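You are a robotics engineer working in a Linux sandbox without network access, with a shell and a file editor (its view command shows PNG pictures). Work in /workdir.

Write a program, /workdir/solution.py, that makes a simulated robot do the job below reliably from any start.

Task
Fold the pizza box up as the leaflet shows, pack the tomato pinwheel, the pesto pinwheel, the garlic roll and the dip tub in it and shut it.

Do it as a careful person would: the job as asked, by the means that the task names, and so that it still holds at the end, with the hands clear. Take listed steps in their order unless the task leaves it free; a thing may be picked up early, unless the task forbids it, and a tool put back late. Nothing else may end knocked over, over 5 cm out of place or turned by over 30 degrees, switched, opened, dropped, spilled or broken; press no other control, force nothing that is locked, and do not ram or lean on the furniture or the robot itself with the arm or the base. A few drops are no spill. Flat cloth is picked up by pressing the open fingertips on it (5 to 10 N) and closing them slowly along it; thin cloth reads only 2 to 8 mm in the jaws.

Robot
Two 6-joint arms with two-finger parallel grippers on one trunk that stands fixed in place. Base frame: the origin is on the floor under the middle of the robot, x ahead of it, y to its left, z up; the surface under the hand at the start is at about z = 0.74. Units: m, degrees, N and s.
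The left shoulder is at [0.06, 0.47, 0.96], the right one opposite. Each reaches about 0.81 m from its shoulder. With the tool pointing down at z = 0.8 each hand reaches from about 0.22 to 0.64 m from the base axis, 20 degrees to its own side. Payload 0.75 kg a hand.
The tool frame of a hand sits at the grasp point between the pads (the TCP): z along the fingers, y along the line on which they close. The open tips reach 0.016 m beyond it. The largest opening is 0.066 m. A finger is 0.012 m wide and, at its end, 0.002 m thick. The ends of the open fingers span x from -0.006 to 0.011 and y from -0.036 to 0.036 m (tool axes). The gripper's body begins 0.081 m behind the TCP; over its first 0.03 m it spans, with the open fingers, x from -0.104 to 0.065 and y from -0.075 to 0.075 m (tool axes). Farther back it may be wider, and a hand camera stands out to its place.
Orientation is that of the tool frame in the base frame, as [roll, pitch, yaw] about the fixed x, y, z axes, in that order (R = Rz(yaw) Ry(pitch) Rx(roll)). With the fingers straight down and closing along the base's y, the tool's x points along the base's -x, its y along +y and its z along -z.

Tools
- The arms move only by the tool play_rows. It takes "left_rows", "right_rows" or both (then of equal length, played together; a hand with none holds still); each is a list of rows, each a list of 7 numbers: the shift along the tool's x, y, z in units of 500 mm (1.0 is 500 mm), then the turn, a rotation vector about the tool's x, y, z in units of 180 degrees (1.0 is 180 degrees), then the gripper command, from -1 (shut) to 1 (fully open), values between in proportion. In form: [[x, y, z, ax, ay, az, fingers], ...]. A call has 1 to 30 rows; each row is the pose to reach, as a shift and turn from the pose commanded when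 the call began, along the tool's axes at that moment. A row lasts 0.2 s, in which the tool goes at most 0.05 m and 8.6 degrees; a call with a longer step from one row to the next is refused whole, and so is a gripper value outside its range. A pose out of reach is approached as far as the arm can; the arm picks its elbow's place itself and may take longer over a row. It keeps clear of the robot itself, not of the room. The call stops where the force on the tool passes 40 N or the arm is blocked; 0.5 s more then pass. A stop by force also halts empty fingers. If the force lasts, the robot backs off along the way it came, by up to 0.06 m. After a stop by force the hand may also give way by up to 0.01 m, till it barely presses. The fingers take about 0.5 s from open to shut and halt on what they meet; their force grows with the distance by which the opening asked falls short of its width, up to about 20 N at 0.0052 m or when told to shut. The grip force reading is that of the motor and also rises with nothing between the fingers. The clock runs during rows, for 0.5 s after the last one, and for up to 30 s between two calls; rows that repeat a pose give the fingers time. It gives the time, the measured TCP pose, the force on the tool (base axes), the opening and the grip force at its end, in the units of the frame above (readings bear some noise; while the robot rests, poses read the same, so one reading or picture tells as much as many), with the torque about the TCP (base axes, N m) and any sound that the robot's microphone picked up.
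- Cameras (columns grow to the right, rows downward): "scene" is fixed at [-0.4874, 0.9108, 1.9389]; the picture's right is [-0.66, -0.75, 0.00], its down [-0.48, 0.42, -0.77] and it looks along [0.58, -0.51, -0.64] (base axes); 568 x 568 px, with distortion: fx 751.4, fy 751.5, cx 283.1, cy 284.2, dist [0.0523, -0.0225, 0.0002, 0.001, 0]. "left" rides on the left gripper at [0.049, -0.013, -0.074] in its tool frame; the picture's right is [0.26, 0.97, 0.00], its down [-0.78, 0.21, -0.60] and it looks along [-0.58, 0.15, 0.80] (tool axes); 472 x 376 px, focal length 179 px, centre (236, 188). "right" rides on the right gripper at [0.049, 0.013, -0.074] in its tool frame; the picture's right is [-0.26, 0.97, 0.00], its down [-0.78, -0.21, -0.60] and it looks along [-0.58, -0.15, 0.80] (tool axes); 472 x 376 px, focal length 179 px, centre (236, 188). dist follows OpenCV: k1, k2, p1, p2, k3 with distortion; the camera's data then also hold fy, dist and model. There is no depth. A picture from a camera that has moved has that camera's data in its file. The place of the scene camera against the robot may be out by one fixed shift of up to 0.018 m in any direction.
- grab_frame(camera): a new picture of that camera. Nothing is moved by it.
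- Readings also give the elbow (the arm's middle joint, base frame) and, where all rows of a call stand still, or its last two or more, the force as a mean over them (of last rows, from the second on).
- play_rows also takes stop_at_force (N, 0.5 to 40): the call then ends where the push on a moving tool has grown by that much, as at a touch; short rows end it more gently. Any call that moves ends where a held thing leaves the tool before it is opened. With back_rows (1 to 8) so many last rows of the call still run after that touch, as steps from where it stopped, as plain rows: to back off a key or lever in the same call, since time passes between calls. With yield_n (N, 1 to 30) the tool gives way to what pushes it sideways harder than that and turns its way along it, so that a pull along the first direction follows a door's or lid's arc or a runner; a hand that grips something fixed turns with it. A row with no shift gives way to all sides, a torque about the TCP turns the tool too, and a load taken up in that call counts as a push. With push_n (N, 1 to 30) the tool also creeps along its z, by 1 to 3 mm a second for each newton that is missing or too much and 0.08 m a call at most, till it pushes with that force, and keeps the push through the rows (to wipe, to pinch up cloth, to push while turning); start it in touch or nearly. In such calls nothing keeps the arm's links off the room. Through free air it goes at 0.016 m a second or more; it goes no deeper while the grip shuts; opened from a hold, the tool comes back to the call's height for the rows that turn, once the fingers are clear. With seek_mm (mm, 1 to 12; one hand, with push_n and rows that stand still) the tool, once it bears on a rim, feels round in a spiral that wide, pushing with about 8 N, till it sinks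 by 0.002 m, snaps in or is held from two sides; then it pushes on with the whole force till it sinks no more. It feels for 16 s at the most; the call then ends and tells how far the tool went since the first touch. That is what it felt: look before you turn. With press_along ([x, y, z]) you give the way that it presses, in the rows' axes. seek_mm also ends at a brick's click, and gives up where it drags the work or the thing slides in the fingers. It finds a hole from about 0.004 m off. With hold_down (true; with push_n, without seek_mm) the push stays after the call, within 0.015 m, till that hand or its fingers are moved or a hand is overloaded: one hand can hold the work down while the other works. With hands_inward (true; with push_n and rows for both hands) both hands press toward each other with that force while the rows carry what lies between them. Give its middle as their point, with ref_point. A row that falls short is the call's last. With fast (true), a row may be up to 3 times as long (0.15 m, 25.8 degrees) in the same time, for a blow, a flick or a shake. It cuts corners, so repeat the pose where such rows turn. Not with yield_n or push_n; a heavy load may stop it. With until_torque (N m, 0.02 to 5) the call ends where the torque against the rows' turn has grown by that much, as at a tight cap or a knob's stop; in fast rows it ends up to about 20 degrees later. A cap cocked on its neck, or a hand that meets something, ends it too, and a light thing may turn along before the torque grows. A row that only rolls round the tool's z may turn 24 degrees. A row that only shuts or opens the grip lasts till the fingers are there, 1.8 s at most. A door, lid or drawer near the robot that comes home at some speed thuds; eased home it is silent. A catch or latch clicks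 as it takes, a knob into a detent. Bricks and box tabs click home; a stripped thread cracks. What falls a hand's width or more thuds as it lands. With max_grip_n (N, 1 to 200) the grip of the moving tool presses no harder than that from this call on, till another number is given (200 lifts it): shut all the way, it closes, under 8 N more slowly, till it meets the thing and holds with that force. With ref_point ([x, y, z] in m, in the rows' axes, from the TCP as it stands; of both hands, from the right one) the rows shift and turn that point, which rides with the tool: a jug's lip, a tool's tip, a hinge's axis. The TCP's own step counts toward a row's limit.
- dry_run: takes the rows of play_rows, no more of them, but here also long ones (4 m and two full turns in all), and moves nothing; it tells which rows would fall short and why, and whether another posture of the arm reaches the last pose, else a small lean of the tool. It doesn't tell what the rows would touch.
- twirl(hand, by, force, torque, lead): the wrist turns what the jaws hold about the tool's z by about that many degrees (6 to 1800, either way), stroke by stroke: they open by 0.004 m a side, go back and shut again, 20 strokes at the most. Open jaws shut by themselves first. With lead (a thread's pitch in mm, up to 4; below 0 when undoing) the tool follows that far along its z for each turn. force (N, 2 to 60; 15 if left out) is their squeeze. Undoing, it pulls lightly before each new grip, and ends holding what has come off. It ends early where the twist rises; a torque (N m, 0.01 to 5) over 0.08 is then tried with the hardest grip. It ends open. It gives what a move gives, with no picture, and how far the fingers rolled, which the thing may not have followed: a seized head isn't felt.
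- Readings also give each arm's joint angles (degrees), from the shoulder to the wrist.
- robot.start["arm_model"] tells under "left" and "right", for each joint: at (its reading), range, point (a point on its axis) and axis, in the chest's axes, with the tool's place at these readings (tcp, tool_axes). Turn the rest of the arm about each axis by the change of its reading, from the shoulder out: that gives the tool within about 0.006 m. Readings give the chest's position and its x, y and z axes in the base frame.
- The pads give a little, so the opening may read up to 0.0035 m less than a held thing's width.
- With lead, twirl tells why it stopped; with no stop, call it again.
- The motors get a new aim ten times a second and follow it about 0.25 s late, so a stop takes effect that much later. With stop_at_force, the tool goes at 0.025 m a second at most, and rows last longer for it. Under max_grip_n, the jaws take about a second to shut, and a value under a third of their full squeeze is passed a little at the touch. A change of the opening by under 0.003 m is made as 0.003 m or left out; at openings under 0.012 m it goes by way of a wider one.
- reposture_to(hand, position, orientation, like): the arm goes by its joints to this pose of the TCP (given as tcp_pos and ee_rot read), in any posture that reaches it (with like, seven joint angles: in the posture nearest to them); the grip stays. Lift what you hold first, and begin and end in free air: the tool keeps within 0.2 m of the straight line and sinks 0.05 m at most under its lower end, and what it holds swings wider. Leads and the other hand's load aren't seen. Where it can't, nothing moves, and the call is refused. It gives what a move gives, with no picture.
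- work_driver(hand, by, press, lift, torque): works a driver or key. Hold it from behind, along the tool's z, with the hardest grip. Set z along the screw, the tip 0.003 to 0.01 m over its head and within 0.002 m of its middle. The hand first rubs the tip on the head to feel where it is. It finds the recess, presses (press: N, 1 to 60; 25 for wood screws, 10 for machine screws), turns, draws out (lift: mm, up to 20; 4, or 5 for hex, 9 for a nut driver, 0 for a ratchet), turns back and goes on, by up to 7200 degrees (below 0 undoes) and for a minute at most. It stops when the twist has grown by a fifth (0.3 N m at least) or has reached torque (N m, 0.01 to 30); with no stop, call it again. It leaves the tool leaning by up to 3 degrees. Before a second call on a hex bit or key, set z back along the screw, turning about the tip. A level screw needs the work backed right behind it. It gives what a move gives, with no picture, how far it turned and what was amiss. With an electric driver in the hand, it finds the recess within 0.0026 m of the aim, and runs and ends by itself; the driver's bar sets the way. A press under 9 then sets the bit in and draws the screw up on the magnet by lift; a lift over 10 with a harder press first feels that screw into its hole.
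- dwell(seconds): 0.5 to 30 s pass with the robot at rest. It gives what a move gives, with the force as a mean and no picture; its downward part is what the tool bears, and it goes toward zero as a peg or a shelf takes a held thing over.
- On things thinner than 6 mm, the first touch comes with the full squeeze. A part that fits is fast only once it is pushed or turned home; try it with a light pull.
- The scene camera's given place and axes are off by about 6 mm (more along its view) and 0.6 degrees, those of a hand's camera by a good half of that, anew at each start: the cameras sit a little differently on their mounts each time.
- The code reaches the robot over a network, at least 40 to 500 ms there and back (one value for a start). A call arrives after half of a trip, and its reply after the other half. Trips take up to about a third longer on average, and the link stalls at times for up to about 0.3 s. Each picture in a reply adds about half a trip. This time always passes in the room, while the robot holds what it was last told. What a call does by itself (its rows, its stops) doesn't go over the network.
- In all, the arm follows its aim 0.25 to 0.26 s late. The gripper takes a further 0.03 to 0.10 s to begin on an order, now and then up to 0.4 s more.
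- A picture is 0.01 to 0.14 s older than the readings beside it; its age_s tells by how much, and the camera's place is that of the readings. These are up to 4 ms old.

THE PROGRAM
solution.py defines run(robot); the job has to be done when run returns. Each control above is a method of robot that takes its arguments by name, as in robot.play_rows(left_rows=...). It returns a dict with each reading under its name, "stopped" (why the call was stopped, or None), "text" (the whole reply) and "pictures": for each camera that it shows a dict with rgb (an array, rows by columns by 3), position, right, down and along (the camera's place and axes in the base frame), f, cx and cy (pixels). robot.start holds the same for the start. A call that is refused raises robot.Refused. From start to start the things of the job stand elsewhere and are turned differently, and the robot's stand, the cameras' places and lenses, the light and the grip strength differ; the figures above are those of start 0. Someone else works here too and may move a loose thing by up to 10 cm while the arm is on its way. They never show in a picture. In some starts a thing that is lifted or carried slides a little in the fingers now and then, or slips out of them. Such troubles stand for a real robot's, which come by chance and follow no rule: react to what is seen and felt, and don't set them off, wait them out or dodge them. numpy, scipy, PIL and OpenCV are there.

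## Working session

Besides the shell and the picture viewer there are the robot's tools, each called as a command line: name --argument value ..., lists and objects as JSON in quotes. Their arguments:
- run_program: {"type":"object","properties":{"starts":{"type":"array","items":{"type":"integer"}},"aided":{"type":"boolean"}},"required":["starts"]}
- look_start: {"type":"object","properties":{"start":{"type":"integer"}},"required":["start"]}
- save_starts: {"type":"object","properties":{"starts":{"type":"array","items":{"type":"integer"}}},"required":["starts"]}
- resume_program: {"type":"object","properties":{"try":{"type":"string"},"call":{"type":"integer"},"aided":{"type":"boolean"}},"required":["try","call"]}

Start 0 reads:
time: 0.0
left_tcp_pos: [0.3768, 0.4265, 0.9836]
left_ee_rot: [179.8, -0.5, 180.0]
left_force: [-0.1, 0.6, 0.7]
left_torque: [0.02, -0.05, 0.02]
left_grip_width: 0.066
left_grip_force: 0.0
left_joint angles: [7.9, -5.1, 0.0, 110.7, -0.1, 75.0, 7.9]
left_elbow: [0.0919, 0.4662, 1.264]
right_tcp_pos: [0.2885, 0.0212, 0.9758]
right_ee_rot: [-179.2, -0.4, -179.9]
right_force: [-0.1, 1.4, 0.5]
right_torque: [-0.05, 0.0, 0.01]
right_grip_width: 0.066
right_grip_force: 0.1
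right_joint angles: [65.0, 42.6, 0.0, 40.7, 0.0, 97.6, 64.9]
right_elbow: [0.1639, -0.246, 1.1411]
chest position: [-0.0001, -0.0, 0.9601]
chest axes: [[1.0, 0.0, 0.0], [0.0, 1.0, 0.0], [0.0, 0.0, 1.0]]
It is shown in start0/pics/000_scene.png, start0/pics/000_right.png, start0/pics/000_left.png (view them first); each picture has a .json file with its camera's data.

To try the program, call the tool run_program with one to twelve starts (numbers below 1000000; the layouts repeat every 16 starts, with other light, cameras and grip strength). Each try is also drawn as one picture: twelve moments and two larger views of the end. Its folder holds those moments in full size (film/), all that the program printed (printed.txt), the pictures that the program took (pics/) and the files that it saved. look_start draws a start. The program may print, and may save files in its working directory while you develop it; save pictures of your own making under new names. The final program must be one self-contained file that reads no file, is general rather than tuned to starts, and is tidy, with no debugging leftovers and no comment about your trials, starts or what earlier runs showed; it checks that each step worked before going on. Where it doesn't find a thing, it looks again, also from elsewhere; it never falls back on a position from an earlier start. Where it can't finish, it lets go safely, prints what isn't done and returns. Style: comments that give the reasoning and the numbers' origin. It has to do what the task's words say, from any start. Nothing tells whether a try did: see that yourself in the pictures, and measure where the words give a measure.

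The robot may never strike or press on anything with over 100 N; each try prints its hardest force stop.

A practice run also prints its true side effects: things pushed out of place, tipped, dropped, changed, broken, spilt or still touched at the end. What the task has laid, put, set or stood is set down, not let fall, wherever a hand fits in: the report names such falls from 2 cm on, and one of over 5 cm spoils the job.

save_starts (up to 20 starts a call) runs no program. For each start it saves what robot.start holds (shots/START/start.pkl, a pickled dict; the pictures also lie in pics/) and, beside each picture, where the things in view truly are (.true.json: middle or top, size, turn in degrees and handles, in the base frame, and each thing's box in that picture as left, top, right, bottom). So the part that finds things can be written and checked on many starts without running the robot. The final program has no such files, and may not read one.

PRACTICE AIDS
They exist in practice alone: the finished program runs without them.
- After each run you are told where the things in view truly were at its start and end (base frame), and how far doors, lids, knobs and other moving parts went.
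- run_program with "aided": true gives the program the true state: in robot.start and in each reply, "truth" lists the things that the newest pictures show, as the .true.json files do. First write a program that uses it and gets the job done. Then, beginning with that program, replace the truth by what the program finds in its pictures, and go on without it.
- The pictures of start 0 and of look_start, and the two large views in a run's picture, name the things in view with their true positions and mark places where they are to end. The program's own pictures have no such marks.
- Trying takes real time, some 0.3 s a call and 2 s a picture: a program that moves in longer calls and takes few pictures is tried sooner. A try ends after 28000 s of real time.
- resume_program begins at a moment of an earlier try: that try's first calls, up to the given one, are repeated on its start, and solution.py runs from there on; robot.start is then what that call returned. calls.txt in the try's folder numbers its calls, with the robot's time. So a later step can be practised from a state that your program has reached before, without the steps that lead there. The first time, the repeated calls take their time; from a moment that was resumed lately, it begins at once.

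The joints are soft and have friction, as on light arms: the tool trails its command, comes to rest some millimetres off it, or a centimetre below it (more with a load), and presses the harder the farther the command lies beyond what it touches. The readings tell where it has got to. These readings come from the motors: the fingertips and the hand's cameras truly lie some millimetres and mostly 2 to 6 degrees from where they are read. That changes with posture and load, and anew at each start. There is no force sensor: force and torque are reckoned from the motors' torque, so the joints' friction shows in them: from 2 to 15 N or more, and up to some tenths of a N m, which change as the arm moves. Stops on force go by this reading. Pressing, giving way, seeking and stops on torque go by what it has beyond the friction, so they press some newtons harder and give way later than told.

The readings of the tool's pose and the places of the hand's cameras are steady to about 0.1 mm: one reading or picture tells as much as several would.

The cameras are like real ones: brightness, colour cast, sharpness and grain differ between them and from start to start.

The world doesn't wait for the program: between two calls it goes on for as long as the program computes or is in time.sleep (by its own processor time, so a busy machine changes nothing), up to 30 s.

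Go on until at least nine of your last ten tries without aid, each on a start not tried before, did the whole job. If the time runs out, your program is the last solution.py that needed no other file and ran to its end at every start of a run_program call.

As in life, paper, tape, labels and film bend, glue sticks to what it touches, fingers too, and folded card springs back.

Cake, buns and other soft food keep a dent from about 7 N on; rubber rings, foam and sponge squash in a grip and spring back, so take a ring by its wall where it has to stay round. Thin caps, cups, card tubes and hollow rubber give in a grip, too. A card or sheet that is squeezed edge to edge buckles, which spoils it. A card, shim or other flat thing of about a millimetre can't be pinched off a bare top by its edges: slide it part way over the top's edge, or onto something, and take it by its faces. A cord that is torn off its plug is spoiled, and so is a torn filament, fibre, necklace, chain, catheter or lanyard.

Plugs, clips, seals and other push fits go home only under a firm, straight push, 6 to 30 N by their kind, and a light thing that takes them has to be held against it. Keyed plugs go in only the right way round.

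```bash
cd /workdir; ls -laR . | head -50; cat start0/pics/*.json; nproc; free -g; python3 -V
```

```text
.:
total 16
drwxr-xr-x  4 agent agent 4096 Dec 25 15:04 .
drwxr-xr-x 22 root  root  4096 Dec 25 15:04 ..
drwxr-xr-x  2 agent agent 4096 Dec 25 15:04 pics
drwxr-xr-x  3 agent agent 4096 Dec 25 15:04 start0

./pics:
total 8
drwxr-xr-x 2 agent agent 4096 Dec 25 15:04 .
drwxr-xr-x 4 agent agent 4096 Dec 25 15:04 ..

./start0:
total 12
drwxr-xr-x 3 agent agent 4096 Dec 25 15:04 .
drwxr-xr-x 4 agent agent 4096 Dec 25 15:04 ..
drwxr-xr-x 2 agent agent 4096 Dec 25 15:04 pics

./start0/pics:
total 996
drwxr-xr-x 2 agent agent   4096 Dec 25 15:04 .
drwxr-xr-x 3 agent agent   4096 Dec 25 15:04 ..
-rw-r--r-- 1 agent agent    198 Jan  1  1970 000_left.json
-rw-r--r-- 1 agent agent 229157 Jan  1  1970 000_left.png
-rw-r--r-- 1 agent agent    199 Jan  1  1970 000_right.json
-rw-r--r-- 1 agent agent 263514 Jan  1  1970 000_right.png
-rw-r--r-- 1 agent agent    276 Jan  1  1970 000_scene.json
-rw-r--r-- 1 agent agent 501092 Jan  1  1970 000_scene.png
{"position": [0.3275, 0.4129, 1.0584], "right": [-0.2573, 0.9663, 0.0041], "down": [0.7797, 0.2051, 0.5916], "along": [0.5708, 0.1553, -0.8062], "f": 178.6, "cx": 236.0, "cy": 188.0, "age_s": 0.102}{"position": [0.2406, 0.0342, 1.0491], "right": [0.2528, 0.9674, -0.0156], "down": [0.7793, -0.1941, 0.5959], "along": [0.5734, -0.1628, -0.803], "f": 178.6, "cx": 236.0, "cy": 188.0, "age_s": 0.112}{"position": [-0.4874, 0.9108, 1.9389], "right": [-0.6606, -0.7507, 0.0], "down": [-0.4818, 0.424, -0.7669], "along": [0.5757, -0.5066, -0.6418], "f": 751.4, "cx": 283.1, "cy": 284.2, "fy": 751.5, "dist": [0.0523, -0.0225, 0.0002, 0.001, 0], "model": "radial", "age_s": 0.121}2
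               total        used        free      shared  buff/cache   available
Mem:               3           0           3           0           0           3
Swap:              0           0           0
Python 3.13.15
```

View /workdir/start0/pics/000_scene.png

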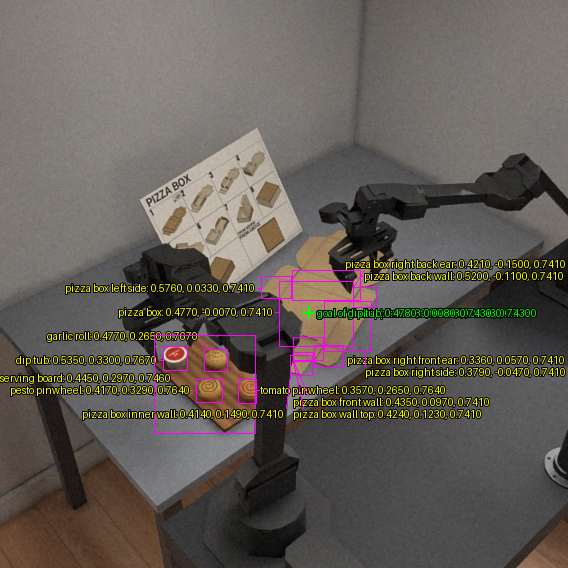

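View /workdir/start0/pics/000_right.png

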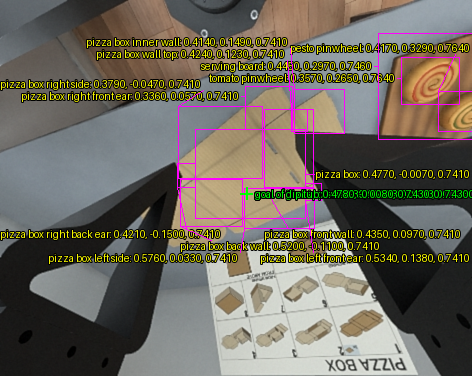

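View /workdir/start0/pics/000_left.png

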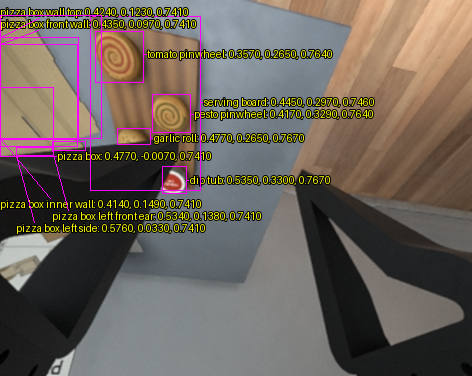

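save_starts --starts '[0,1,2,3,4,5,6,7,8,9,10,11,12,13,14,15]'

```text
shots/0: start.pkl, pics/000_scene.true.json, pics/000_right.true.json, pics/000_left.true.json
shots/1: start.pkl, pics/000_scene.true.json, pics/000_right.true.json, pics/000_left.true.json
shots/2: start.pkl, pics/000_scene.true.json, pics/000_right.true.json, pics/000_left.true.json
shots/3: start.pkl, pics/000_scene.true.json, pics/000_right.true.json, pics/000_left.true.json
shots/4: start.pkl, pics/000_scene.true.json, pics/000_right.true.json, pics/000_left.true.json
shots/5: start.pkl, pics/000_scene.true.json, pics/000_right.true.json, pics/000_left.true.json
shots/6: start.pkl, pics/000_scene.true.json, pics/000_right.true.json, pics/000_left.true.json
shots/7: start.pkl, pics/000_scene.true.json, pics/000_right.true.json, pics/000_left.true.json
shots/8: start.pkl, pics/000_scene.true.json, pics/000_right.true.json, pics/000_left.true.json
shots/9: start.pkl, pics/000_scene.true.json, pics/000_right.true.json, pics/000_left.true.json
shots/10: start.pkl, pics/000_scene.true.json, pics/000_right.true.json, pics/000_left.true.json
shots/11: start.pkl, pics/000_scene.true.json, pics/000_right.true.json, pics/000_left.true.json
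shots/12: start.pkl, pics/000_scene.true.json, pics/000_right.true.json, pics/000_left.true.json
shots/13: start.pkl, pics/000_scene.true.json, pics/000_right.true.json, pics/000_left.true.json
shots/14: start.pkl, pics/000_scene.true.json, pics/000_right.true.json, pics/000_left.true.json
shots/15: start.pkl, pics/000_scene.true.json, pics/000_right.true.json, pics/000_left.true.json
```

```bash
cd /workdir; ls shots/0 shots/0/pics; cat shots/0/pics/000_scene.true.json; echo; python3 -c "
import pickle
s=pickle.load(open('shots/0/start.pkl','rb'))
for k,v in s.items():
    if k=='pictures':
        for c,p in v.items(): print(c,{a:(b.shape if a=='rgb' else b) for a,b in p.items()})
    else: print(k,repr(v))
"; pip list 2>/dev/null
```

```text
shots/0:
pics
start.pkl

shots/0/pics:
000_left.json
000_left.png
000_left.true.json
000_right.json
000_right.png
000_right.true.json
000_scene.json
000_scene.png
000_scene.true.json
{"time_s": 0.0, "things": [{"name": "pizza box", "centre": [0.477, -0.007, 0.741], "size": [0.163, 0.173, 0.003], "yaw": -158.0, "tilt": 0, "foot_top_z": [0.74, 0.743], "box": [279, 281, 353, 346]}, {"name": "tomato pinwheel", "centre": [0.357, 0.265, 0.764], "size": [0.054, 0.054, 0.024], "yaw": -60.0, "tilt": 0, "foot_top_z": [0.752, 0.776], "box": [238, 379, 256, 403]}, {"name": "pizza box inside", "top": [0.478, -0.008, 0.743], "size": [0.136, 0.136], "yaw": -158.0}, {"name": "pesto pinwheel", "centre": [0.417, 0.329, 0.764], "size": [0.054, 0.054, 0.024], "yaw": 70.0, "tilt": 0, "foot_top_z": [0.752, 0.776], "box": [196, 379, 222, 402]}, {"name": "garlic roll", "centre": [0.477, 0.265, 0.767], "size": [0.051, 0.051, 0.03], "yaw": -90.0, "tilt": 0, "foot_top_z": [0.752, 0.782], "box": [204, 349, 227, 371]}, {"name": "dip tub", "centre": [0.535,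 0.33, 0.767], "size": [0.051, 0.051, 0.03], "yaw": -90.0, "tilt": 0, "foot_top_z": [0.752, 0.781], "box": [163, 346, 187, 370]}, {"name": "pizza box right front ear", "centre": [0.336, 0.057, 0.741], "handles": [[0.332, 0.08, 0.741]], "moves": "turns", "axis": [0.93, 0.38, 0.0], "pivot": [0.347, 0.03, 0.741], "now": -0.0, "shut_open": [90.0, 0.0], "box": [314, 345, 343, 367]}, {"name": "pizza box right side", "centre": [0.379, -0.047, 0.741], "moves": "turns", "axis": [-0.38, 0.93, 0.0], "pivot": [0.402, -0.038, 0.741], "now": 0.0, "shut_open": [90.0, 0.0], "box": [324, 301, 371, 351]}, {"name": "serving board", "centre": [0.445, 0.297, 0.746], "size": [0.136, 0.25, 0.012], "yaw": -90.0, "tilt": 0, "foot_top_z": [0.74, 0.752], "box": [154, 335, 255, 433]}, {"name": "pizza box front wall", "centre": [0.435, 0.097, 0.741], "moves": "turns", "axis": [0.93, 0.38, 0.0], "pivot": [0.445, 0.073, 0.741], "now": -0.0, "shut_open": [90.0, 0.0], "box": [293, 337, 323, 360]}, {"name": "pizza box wall top", "centre": [0.424, 0.123, 0.741], "moves": "turns", "axis": [0.93, 0.38, 0.0], "pivot": [0.426, 0.12, 0.741], "now": -0.0, "shut_open": [90.0, 0.0], "box": [293, 352, 313, 361]}, {"name": "pizza box inner wall", "centre": [0.414, 0.149, 0.741], "handles": [[0.408, 0.164, 0.741]], "moves": "turns", "axis": [0.93, 0.38, 0.0], "pivot": [0.423, 0.126, 0.741], "now": 0.0, "shut_open": [90.0, 0.0], "box": [290, 355, 312, 375]}, {"name": "pizza box right back ear", "centre": [0.421, -0.15, 0.741], "handles": [[0.433, -0.168, 0.741]], "moves": "turns", "axis": [-0.93, -0.38, 0.0], "pivot": [0.41, -0.124, 0.741], "now": 0.0, "shut_open": [90.0, 0.0], "box": [353, 287, 376, 307]}, {"name": "pizza box back wall", "centre": [0.52, -0.11, 0.741], "moves": "turns", "axis": [-0.93, -0.38, 0.0],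 "pivot": [0.51, -0.087, 0.741], "now": -0.0, "shut_open": [90.0, 0.0], "box": [292, 270, 360, 300]}, {"name": "pizza box left front ear", "centre": [0.534, 0.138, 0.741], "handles": [[0.516, 0.155, 0.741]], "moves": "turns", "axis": [0.93, 0.38, 0.0], "pivot": [0.545, 0.111, 0.741], "now": -0.0, "shut_open": [90.0, 0.0]}, {"name": "pizza box left side", "centre": [0.576, 0.033, 0.741], "moves": "turns", "axis": [0.38, -0.93, 0.0], "pivot": [0.553, 0.024, 0.741], "now": 0.0, "shut_open": [90.0, 0.0], "box": [261, 276, 291, 298]}]}
stopped None
text 'time: 0.0\nleft_tcp_pos: [0.3768, 0.4265, 0.9836]\nleft_ee_rot: [179.8, -0.5, 180.0]\nleft_force: [-0.1, 0.6, 0.7]\nleft_torque: [0.02, -0.05, 0.02]\nleft_grip_width: 0.066\nleft_grip_force: 0.0\nleft_joint angles: [7.9, -5.1, 0.0, 110.7, -0.1, 75.0, 7.9]\nleft_elbow: [0.0919, 0.4662, 1.264]\nright_tcp_pos: [0.2885, 0.0212, 0.9758]\nright_ee_rot: [-179.2, -0.4, -179.9]\nright_force: [-0.1, 1.4, 0.5]\nright_torque: [-0.05, 0.0, 0.01]\nright_grip_width: 0.066\nright_grip_force: 0.1\nright_joint angles: [65.0, 42.6, 0.0, 40.7, 0.0, 97.6, 64.9]\nright_elbow: [0.1639, -0.246, 1.1411]\nchest position: [-0.0001, -0.0, 0.9601]\nchest axes: [[1.0, 0.0, 0.0], [0.0, 1.0, 0.0], [0.0, 0.0, 1.0]]'
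time 0.0
left_tcp_pos [0.3768, 0.4265, 0.9836]
left_ee_rot [179.8, -0.5, 180.0]
left_force [-0.1, 0.6, 0.7]
left_torque [0.02, -0.05, 0.02]
left_grip_width 0.066
left_grip_force 0.0
left_joint angles [7.9, -5.1, 0.0, 110.7, -0.1, 75.0, 7.9]
left_elbow [0.0919, 0.4662, 1.264]
right_tcp_pos [0.2885, 0.0212, 0.9758]
right_ee_rot [-179.2, -0.4, -179.9]
right_force [-0.1, 1.4, 0.5]
right_torque [-0.05, 0.0, 0.01]
right_grip_width 0.066
right_grip_force 0.1
right_joint angles [65.0, 42.6, 0.0, 40.7, 0.0, 97.6, 64.9]
right_elbow [0.1639, -0.246, 1.1411]
chest position [-0.0001, -0.0, 0.9601]
chest axes [[1.0, 0.0, 0.0], [0.0, 1.0, 0.0], [0.0, 0.0, 1.0]]
scene {'position': array([-0.4874,  0.9108,  1.9389]), 'right': array([-0.6606, -0.7507,  0.    ]), 'down': array([-0.4818,  0.424 , -0.7669]), 'along': array([ 0.5757, -0.5066, -0.6418]), 'f': 751.4, 'cx': 283.1, 'cy': 284.2, 'fy': 751.5, 'dist': array([ 0.0523, -0.0225,  0.0002,  0.001 ,  0.    ]), 'model': 'radial', 'age_s': 0.121, 'rgb': (568, 568, 3)}
right {'position': array([0.2406, 0.0342, 1.0491]), 'right': array([ 0.2528,  0.9674, -0.0156]), 'down': array([ 0.7793, -0.1941,  0.5959]), 'along': array([ 0.5734, -0.1628, -0.803 ]), 'f': 178.6, 'cx': 236.0, 'cy': 188.0, 'age_s': 0.112, 'rgb': (376, 472, 3)}
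left {'position': array([0.3275, 0.4129, 1.0584]), 'right': array([-0.2573,  0.9663,  0.0041]), 'down': array([0.7797, 0.2051, 0.5916]), 'along': array([ 0.5708,  0.1553, -0.8062]), 'f': 178.6, 'cx': 236.0, 'cy': 188.0, 'age_s': 0.102, 'rgb': (376, 472, 3)}
arm_model {'left': {'at': [7.9, -5.09, 0.0, 110.67, -0.1, 74.98, 7.87], 'range': [[-175.0, 175.0], [-104.0, 70.0], [0.0, 0.0], [2.0, 178.0], [-175.0, 175.0], [-105.0, 126.0], [-175.0, 175.0]], 'point': [[0.06, 0.47, -0.048], [0.06, 0.47, 0.0], [0.06, 0.47, 0.0], [0.0924, 0.4655, 0.3041], [0.2832, 0.439, 0.2504], [0.3786, 0.4258, 0.2235], [0.3776, 0.4261, 0.1187]], 'axis': [[0.0, 0.0, -1.0], [0.1374, 0.9905, 0.0], [0.0, 0.0, 0.0], [0.1374, 0.9905, 0.0], [-0.9541, 0.1324, 0.2687], [0.1379, 0.9904, 0.0017], [0.0095, -0.003, 1.0]], 'slides': [False, False, False, False, False, False, False], 'tcp': [0.3768, 0.4264, 0.0237], 'tool_axes': [[-1.0, 0.0002, 0.0087], [0.0003, 1.0, 0.003], [-0.0087, 0.003, -1.0]]}, 'right': {'at': [65.02, 42.6, 0.0, 40.73, 0.05, 97.58, 64.88], 'range': [[-175.0, 175.0], [-104.0, 70.0], [0.0, 0.0], [2.0, 178.0], [-175.0, 175.0], [-105.0, 126.0], [-175.0, 175.0]], 'point': [[0.06, -0.47, -0.0481], [0.06, -0.47, 0.0], [0.06, -0.47, 0.0], [0.1642, -0.2462, 0.1805], [0.2481, -0.0661, 0.2037], [0.2901, 0.0239, 0.2154], [0.2893, 0.0224, 0.1106]], 'axis': [[0.0, 0.0, 1.0], [-0.9065, 0.4222, 0.0], [0.0, 0.0, 0.0], [-0.9065, 0.4222, 0.0], [0.4194, 0.9004, 0.1161], [-0.9065, 0.4221, 0.0008], [-0.0074, -0.0141, -0.9999]], 'slides': [False, False, False, False, False, False, False], 'tcp': [0.2887, 0.0211, 0.0156], 'tool_axes': [[-1.0, -0.0017, 0.0067], [-0.0018, 0.9999, -0.0141], [-0.0066, -0.0141, -0.9999]]}}
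```

```bash
cd /workdir; mkdir -p v; cat > mont.py <<'E'
import sys,cv2,numpy as np
def mont(ims,cols):
    h=max(i.shape[0] for i in ims); w=max(i.shape[1] for i in ims)
    rows=(len(ims)+cols-1)//cols
    o=np.zeros((rows*h,cols*w,3),np.uint8)
    for k,i in enumerate(ims):
        o[k//cols*h:k//cols*h+i.shape[0],k%cols*w:k%cols*w+i.shape[1]]=i
    return o
E
python3 -c "
from mont import *
ims=[cv2.imread(f'shots/{i}/pics/000_scene.png')[100:480,100:480] for i in range(16)]
cv2.imwrite('v/m.png',mont(ims,4))
im=cv2.imread('shots/0/pics/000_right.png')[::-1,::-1]
cv2.imwrite('v/l.png',cv2.resize(im[0:170,50:280],None,fx=5,fy=5,interpolation=cv2.INTER_CUBIC))
import json
for i in range(16):
    d={}
    for c in ['scene','left','right']:
        for t in json.load(open(f'shots/{i}/pics/000_{c}.true.json'))['things']: d[t['name']]=t
    print(i,[(n,d[n]['centre'],d[n]['yaw'],d[n]['size']) for n in ['pizza box','serving board'] if n in d])
    print('    ',[(n[:3],d[n]['centre'],d[n]['size']) for n in ['tomato pinwheel','pesto pinwheel','garlic roll','dip tub'] if n in d], len(d))
"; python3 -c "import mujoco" ; python3 -c "import cv2,scipy,numpy;print(cv2.__version__,scipy.__version__,numpy.__version__)"
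```

```text
0 [('pizza box', [0.477, -0.007, 0.741], -158.0, [0.163, 0.173, 0.003]), ('serving board', [0.445, 0.297, 0.746], -90.0, [0.136, 0.25, 0.012])]
     [('tom', [0.357, 0.265, 0.764], [0.054, 0.054, 0.024]), ('pes', [0.417, 0.329, 0.764], [0.054, 0.054, 0.024]), ('gar', [0.477, 0.265, 0.767], [0.051, 0.051, 0.03]), ('dip', [0.535, 0.33, 0.767], [0.051, 0.051, 0.03])] 16
1 [('pizza box', [0.445, -0.038, 0.741], 170.0, [0.163, 0.173, 0.003]), ('serving board', [0.442, 0.314, 0.746], -70.0, [0.136, 0.25, 0.012])]
     [('tom', [0.37, 0.253, 0.764], [0.054, 0.054, 0.024]), ('pes', [0.404, 0.334, 0.764], [0.054, 0.054, 0.024]), ('gar', [0.483, 0.295, 0.767], [0.051, 0.051, 0.03]), ('dip', [0.515, 0.375, 0.767], [0.051, 0.051, 0.03])] 16
2 [('pizza box', [0.409, -0.041, 0.741], -171.0, [0.163, 0.173, 0.003])]
     [('tom', [0.348, 0.283, 0.764], [0.054, 0.054, 0.024]), ('pes', [0.42, 0.333, 0.764], [0.054, 0.054, 0.024]), ('gar', [0.465, 0.257, 0.767], [0.051, 0.051, 0.03]), ('dip', [0.536, 0.307, 0.767], [0.051, 0.051, 0.03])] 16
3 [('pizza box', [0.412, -0.002, 0.741], 151.0, [0.163, 0.173, 0.003]), ('serving board', [0.476, 0.281, 0.746], -92.0, [0.136, 0.25, 0.012])]
     [('tom', [0.387, 0.252, 0.764], [0.054, 0.054, 0.024]), ('pes', [0.449, 0.314, 0.764], [0.054, 0.054, 0.024]), ('gar', [0.507, 0.248, 0.767], [0.051, 0.051, 0.03]), ('dip', [0.567, 0.31, 0.767], [0.051, 0.051, 0.03])] 16
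4 [('pizza box', [0.476, -0.06, 0.741], -162.0, [0.163, 0.173, 0.003]), ('serving board', [0.505, 0.31, 0.746], -76.0, [0.136, 0.25, 0.012])]
     [('tom', [0.427, 0.258, 0.764], [0.054, 0.054, 0.024]), ('pes', [0.47, 0.335, 0.764], [0.054, 0.054, 0.024]), ('gar', [0.543, 0.287, 0.767], [0.051, 0.051, 0.03]), ('dip', [0.584, 0.363, 0.767], [0.051, 0.051, 0.03])] 16
5 [('pizza box', [0.449, -0.02, 0.741], -170.0, [0.163, 0.173, 0.003]), ('serving board', [0.453, 0.295, 0.746], -87.0, [0.136, 0.25, 0.012])]
     [('tom', [0.366, 0.259, 0.764], [0.054, 0.054, 0.024]), ('pes', [0.423, 0.325, 0.764], [0.054, 0.054, 0.024]), ('gar', [0.486, 0.264, 0.767], [0.051, 0.051, 0.03]), ('dip', [0.541, 0.331, 0.767], [0.051, 0.051, 0.03])] 16
6 [('pizza box', [0.475, -0.066, 0.741], -164.0, [0.163, 0.173, 0.003]), ('serving board', [0.508, 0.266, 0.746], -93.0, [0.136, 0.25, 0.012])]
     [('tom', [0.419, 0.239, 0.764], [0.054, 0.054, 0.024]), ('pes', [0.482, 0.299, 0.764], [0.054, 0.054, 0.024]), ('gar', [0.539, 0.232, 0.767], [0.051, 0.051, 0.03]), ('dip', [0.6, 0.293, 0.767], [0.051, 0.051, 0.03])] 16
7 [('pizza box', [0.43, -0.008, 0.741], 141.0, [0.163, 0.173, 0.003])]
     [('tom', [0.336, 0.286, 0.764], [0.054, 0.054, 0.024]), ('pes', [0.394, 0.352, 0.764], [0.054, 0.054, 0.024]), ('gar', [0.456, 0.29, 0.767], [0.051, 0.051, 0.03]), ('dip', [0.512, 0.356, 0.767], [0.051, 0.051, 0.03])] 16
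8 [('pizza box', [0.45, -0.045, 0.741], 150.0, [0.163, 0.173, 0.003])]
     [('tom', [0.393, 0.277, 0.764], [0.054, 0.054, 0.024]), ('pes', [0.457, 0.337, 0.764], [0.054, 0.054, 0.024]), ('gar', [0.513, 0.269, 0.767], [0.051, 0.051, 0.03]), ('dip', [0.575, 0.329, 0.767], [0.051, 0.051, 0.03])] 16
9 [('pizza box', [0.394, -0.04, 0.741], 166.0, [0.163, 0.173, 0.003])]
     [('tom', [0.487, 0.24, 0.764], [0.054, 0.054, 0.024]), ('pes', [0.543, 0.307, 0.764], [0.054, 0.054, 0.024]), ('gar', [0.607, 0.247, 0.767], [0.051, 0.051, 0.03]), ('dip', [0.661, 0.314, 0.767], [0.051, 0.051, 0.03])] 16
10 [('pizza box', [0.412, -0.052, 0.741], -162.0, [0.163, 0.173, 0.003]), ('serving board', [0.49, 0.33, 0.746], -113.0, [0.136, 0.25, 0.012])]
     [('tom', [0.396, 0.335, 0.764], [0.054, 0.054, 0.024]), ('pes', [0.476, 0.371, 0.764], [0.054, 0.054, 0.024]), ('gar', [0.507, 0.289, 0.767], [0.051, 0.051, 0.03]), ('dip', [0.585, 0.325, 0.767], [0.051, 0.051, 0.03])] 16
11 [('pizza box', [0.499, -0.012, 0.741], 167.0, [0.163, 0.173, 0.003]), ('serving board', [0.484, 0.296, 0.746], -103.0, [0.136, 0.25, 0.012])]
     [('tom', [0.391, 0.284, 0.764], [0.054, 0.054, 0.024]), ('pes', [0.464, 0.333, 0.764], [0.054, 0.054, 0.024]), ('gar', [0.508, 0.257, 0.767], [0.051, 0.051, 0.03]), ('dip', [0.579, 0.307, 0.767], [0.051, 0.051, 0.03])] 16
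12 [('pizza box', [0.436, -0.01, 0.741], 170.0, [0.163, 0.173, 0.003]), ('serving board', [0.415, 0.284, 0.746], -89.0, [0.136, 0.25, 0.012])]
     [('tom', [0.328, 0.251, 0.764], [0.054, 0.054, 0.024]), ('pes', [0.387, 0.316, 0.764], [0.054, 0.054, 0.024]), ('gar', [0.448, 0.253, 0.767], [0.051, 0.051, 0.03]), ('dip', [0.505, 0.317, 0.767], [0.051, 0.051, 0.03])] 16
13 [('pizza box', [0.416, -0.017, 0.741], -172.0, [0.163, 0.173, 0.003]), ('serving board', [0.437, 0.293, 0.746], -83.0, [0.136, 0.25, 0.012])]
     [('tom', [0.354, 0.251, 0.764], [0.054, 0.054, 0.024]), ('pes', [0.406, 0.321, 0.764], [0.054, 0.054, 0.024]), ('gar', [0.473, 0.264, 0.767], [0.051, 0.051, 0.03]), ('dip', [0.523, 0.335, 0.767], [0.051, 0.051, 0.03])] 16
14 [('pizza box', [0.425, -0.042, 0.741], -159.0, [0.163, 0.173, 0.003]), ('serving board', [0.467, 0.262, 0.746], -90.0, [0.136, 0.25, 0.012])]
     [('tom', [0.379, 0.229, 0.764], [0.054, 0.054, 0.024]), ('pes', [0.439, 0.294, 0.764], [0.054, 0.054, 0.024]), ('gar', [0.499, 0.23, 0.767], [0.051, 0.051, 0.03]), ('dip', [0.557, 0.295, 0.767], [0.051, 0.051, 0.03])] 16
15 [('pizza box', [0.462, -0.059, 0.741], 172.0, [0.163, 0.173, 0.003]), ('serving board', [0.49, 0.29, 0.746], -104.0, [0.136, 0.25, 0.012])]
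     [('tom', [0.397, 0.281, 0.764], [0.054, 0.054, 0.024]), ('pes', [0.471, 0.328, 0.764], [0.054, 0.054, 0.024]), ('gar', [0.513, 0.251, 0.767], [0.051, 0.051, 0.03]), ('dip', [0.585, 0.299, 0.767], [0.051, 0.051, 0.03])] 16
4.12.0 1.16.1 2.3.5
```

View /workdir/v/m.png

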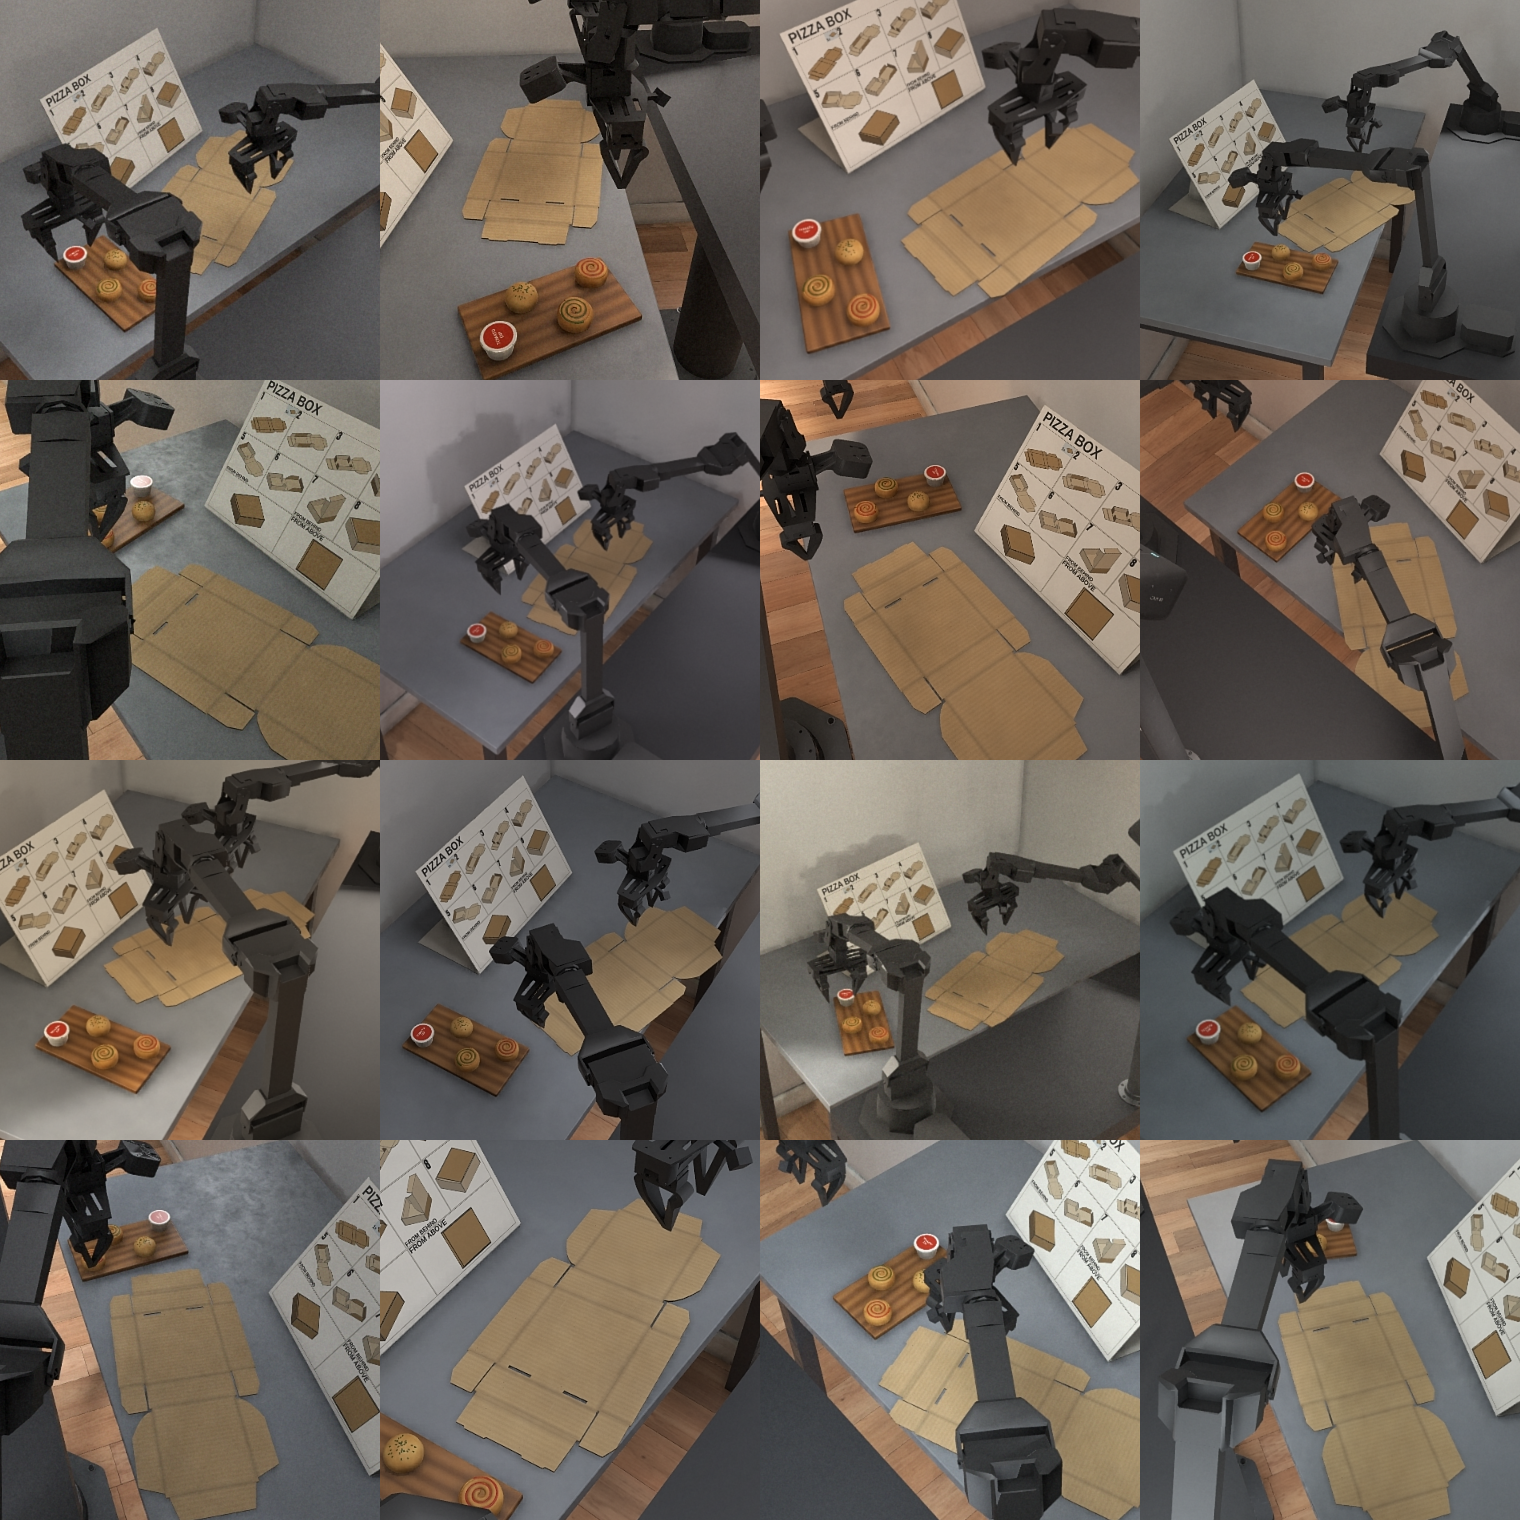

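View /workdir/v/l.png

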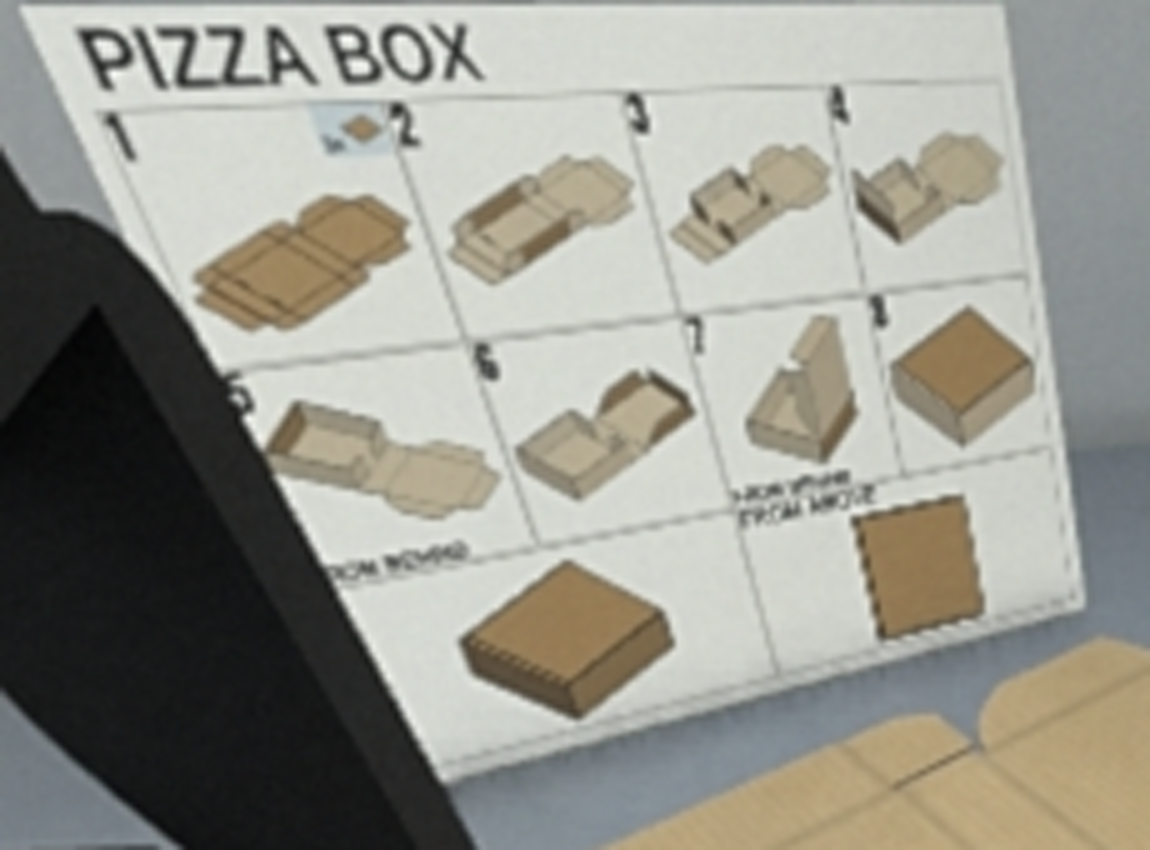

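```bash
cd /workdir; python3 -c "
import json,numpy as np,collections
acc=collections.defaultdict(list)
for i in range(16):
    d={}
    for c in ['scene','left','right']:
        for t in json.load(open(f'shots/{i}/pics/000_{c}.true.json'))['things']: d[t['name']]=t
    b=d['pizza box']; 
    ax=[d[n]['axis'] for n in d if n=='pizza box front wall']
    p1=np.array(d['pizza box front wall']['pivot']) if 'pizza box front wall' in d else None
    a=np.radians(b['yaw']+180)
    R=np.array([[np.cos(a),-np.sin(a),0],[np.sin(a),np.cos(a),0],[0,0,1]])
    c=np.array(b['centre']);c[2]=0.74
    for n,t in d.items():
        if 'pivot' in t:
            acc[n].append(np.r_[(t['centre']-c)@R*1000,(t['pivot']-c)@R*1000,np.array(t['axis'])@R,t['shut_open'],(np.array(t['handles'][0])-c)@R*1000 if 'handles' in t else [0,0,0]])
        elif 'top' in t: acc[n].append(np.r_[(t['top']-c)@R*1000,t['size']])
np.set_printoptions(precision=1,suppress=True,linewidth=200)
for n,v in acc.items(): print(n,len(v),np.mean(v,0))
import pickle
for i in range(16):
    s=pickle.load(open(f'shots/{i}/start.pkl','rb'))
    p=s['pictures']['scene']
    print(i,s['left_tcp_pos'],s['right_tcp_pos'],s['chest position'],np.round(p['position'],2).tolist(),p['f'],p['rgb'].shape,s['pictures']['left']['f'],s['pictures']['left']['rgb'].shape,s['arm_model']['left']['point'][1],s['arm_model']['right']['point'][1], list(s['pictures']['left'].keys()) if i==1 else '')
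"
```

```text
pizza box inside 16 [-0.  -1.8  3.   0.1  0.1]
pizza box right front ear 16 [-106.6  112.4    1.  -107.3   83.2    1.     1.    -0.     0.    90.     0.  -102.3  135.2    1. ]
pizza box right side 16 [-106.7    0.1    1.   -81.5   -0.2    1.     0.     1.     0.    90.     0.     0.     0.     0. ]
pizza box front wall 16 [ -0.  111.8   1.   -0.1  86.6   1.    1.   -0.    0.   90.    0.    0.    0.    0. ]
pizza box wall top 15 [ -0.2 140.3   1.    0.  136.5   1.    1.   -0.    0.   90.    0.    0.    0.    0. ]
pizza box inner wall 12 [ -0.1 167.9   1.   -0.2 143.6   1.    1.   -0.    0.   90.    0.   -0.  184.7   1. ]
pizza box right back ear 16 [-106.5 -111.2    1.  -107.3  -83.3    1.    -1.     0.     0.    90.     0.  -102.3 -132.5    1. ]
pizza box back wall 16 [  -0.2 -111.7    1.    -0.2  -86.5    1.    -1.     0.     0.    90.     0.     0.     0.     0. ]
pizza box left front ear 7 [106.5 112.6   1.  107.2  83.3   1.    1.    0.    0.   90.    0.   96.4 135.2   1. ]
pizza box left side 15 [106.6  -0.    1.   81.3   0.    1.   -0.   -1.    0.   90.    0.    0.    0.    0. ]
pizza box right lid wing 8 [ -96.7 -221.4    1.   -77.3 -218.4    1.     0.     1.     0.    90.     0.  -111.1 -232.9    1. ]
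pizza box left back ear 5 [ 106.  -111.8    1.   106.8  -83.8    1.    -1.     0.     0.    90.     0.    95.8 -132.9    1. ]
pizza box lid 6 [  -0.7 -218.1    1.    -0.4 -136.7    1.    -1.     0.     0.    90.     0.     0.     0.     0. ]
0 [0.3768, 0.4265, 0.9836] [0.2885, 0.0212, 0.9758] [-0.0001, -0.0, 0.9601] [-0.49, 0.91, 1.94] 751.4 (568, 568, 3) 178.6 (376, 472, 3) [0.06, 0.47, 0.0] [0.06, -0.47, 0.0] 
1 [0.3493, 0.2861, 1.0046] [0.3504, -0.0506, 1.0066] [0.0, 0.0001, 0.9599] [0.44, 0.81, 1.37] 503.9 (568, 568, 3) 178.6 (376, 472, 3) [0.06, 0.47, 0.0] [0.06, -0.47, 0.0] ['position', 'right', 'down', 'along', 'f', 'cx', 'cy', 'age_s', 'rgb']
2 [0.3949, 0.399, 1.0773] [0.3523, -0.0311, 0.9769] [0.0001, -0.0, 0.9601] [-0.06, 0.37, 1.52] 510.2 (568, 568, 3) 178.6 (376, 472, 3) [0.06, 0.47, 0.0] [0.06, -0.47, 0.0] 
3 [0.4553, 0.392, 0.9882] [0.3529, -0.0281, 0.9736] [0.0, 0.0, 0.9601] [-0.06, 1.75, 2.1] 751.4 (568, 568, 3) 178.6 (376, 472, 3) [0.06, 0.47, 0.0] [0.06, -0.47, 0.0] 
4 [0.4307, 0.4111, 1.0432] [0.2863, -0.0472, 1.0639] [-0.0001, 0.0, 0.9601] [0.08, -0.56, 1.46] 550.4 (568, 568, 3) 178.6 (376, 472, 3) [0.06, 0.47, 0.0] [0.06, -0.47, 0.0] 
5 [0.4069, 0.3375, 1.0531] [0.3522, -0.0297, 0.9684] [-0.0, -0.0001, 0.96] [-0.48, 1.28, 2.31] 751.4 (568, 568, 3) 178.6 (376, 472, 3) [0.06, 0.47, 0.0] [0.06, -0.47, 0.0] 
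6 [0.3997, 0.2672, 1.0327] [0.2883, -0.025, 1.0149] [0.0, -0.0, 0.9601] [0.32, -0.56, 1.56] 494.7 (568, 568, 3) 178.6 (376, 472, 3) [0.06, 0.47, 0.0] [0.06, -0.47, 0.0] 
7 [0.3543, 0.4355, 1.0704] [0.2889, 0.0162, 0.98] [0.0001, 0.0, 0.96] [-0.35, -0.51, 2.28] 751.4 (568, 568, 3) 178.6 (376, 472, 3) [0.06, 0.47, 0.0] [0.06, -0.47, 0.0] 
8 [0.3398, 0.2449, 1.0709] [0.3491, -0.058, 1.0024] [-0.0001, 0.0001, 0.9601] [-0.12, 1.18, 1.92] 751.4 (568, 568, 3) 178.6 (376, 472, 3) [0.06, 0.47, 0.0] [0.06, -0.47, 0.0] 
9 [0.3661, 0.2505, 1.015] [0.3461, -0.0733, 1.0185] [0.0, 0.0001, 0.9599] [-0.12, 0.93, 2.15] 751.4 (568, 568, 3) 178.6 (376, 472, 3) [0.06, 0.47, 0.0] [0.06, -0.47, 0.0] 
10 [0.3606, 0.4514, 0.9863] [0.353, -0.0246, 1.0028] [0.0, -0.0001, 0.9601] [-0.96, 1.11, 2.12] 751.4 (568, 568, 3) 178.6 (376, 472, 3) [0.06, 0.47, 0.0] [0.06, -0.47, 0.0] 
11 [0.4401, 0.3536, 1.0392] [0.352, -0.0364, 1.0012] [-0.0, -0.0001, 0.9599] [-0.18, 1.01, 2.01] 751.4 (568, 568, 3) 178.6 (376, 472, 3) [0.06, 0.47, 0.0] [0.06, -0.47, 0.0] 
12 [0.401, 0.3256, 1.0671] [0.29, -0.0107, 1.0559] [0.0001, -0.0001, 0.9599] [0.22, -0.56, 1.55] 503.5 (568, 568, 3) 178.6 (376, 472, 3) [0.06, 0.47, 0.0] [0.06, -0.47, 0.0] 
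13 [0.4164, 0.3881, 1.0408] [0.2881, -0.0339, 1.0675] [-0.0001, 0.0, 0.9599] [0.05, 0.48, 1.52] 675.1 (568, 568, 3) 178.6 (376, 472, 3) [0.06, 0.47, 0.0] [0.06, -0.47, 0.0] 
14 [0.3453, 0.3254, 1.0348] [0.3506, -0.0478, 0.993] [-0.0001, -0.0, 0.9599] [-0.11, -0.54, 1.89] 751.4 (568, 568, 3) 178.6 (376, 472, 3) [0.06, 0.47, 0.0] [0.06, -0.47, 0.0] 
15 [0.3777, 0.3636, 1.0332] [0.3528, -0.0278, 0.9887] [-0.0, 0.0, 0.96] [0.18, -0.53, 1.59] 489.5 (568, 568, 3) 178.6 (376, 472, 3) [0.06, 0.47, 0.0] [0.06, -0.47, 0.0] 
```

```bash
cd /workdir; python3 -c "
from mont import *
a=cv2.imread('shots/13/pics/000_scene.png');b=cv2.imread('shots/6/pics/000_scene.png')
cv2.imwrite('v/m.png',mont([cv2.resize(x,None,fx=1.6,fy=1.6,interpolation=cv2.INTER_CUBIC) for x in (a,b)],2))"
```

```text
(no output)
```

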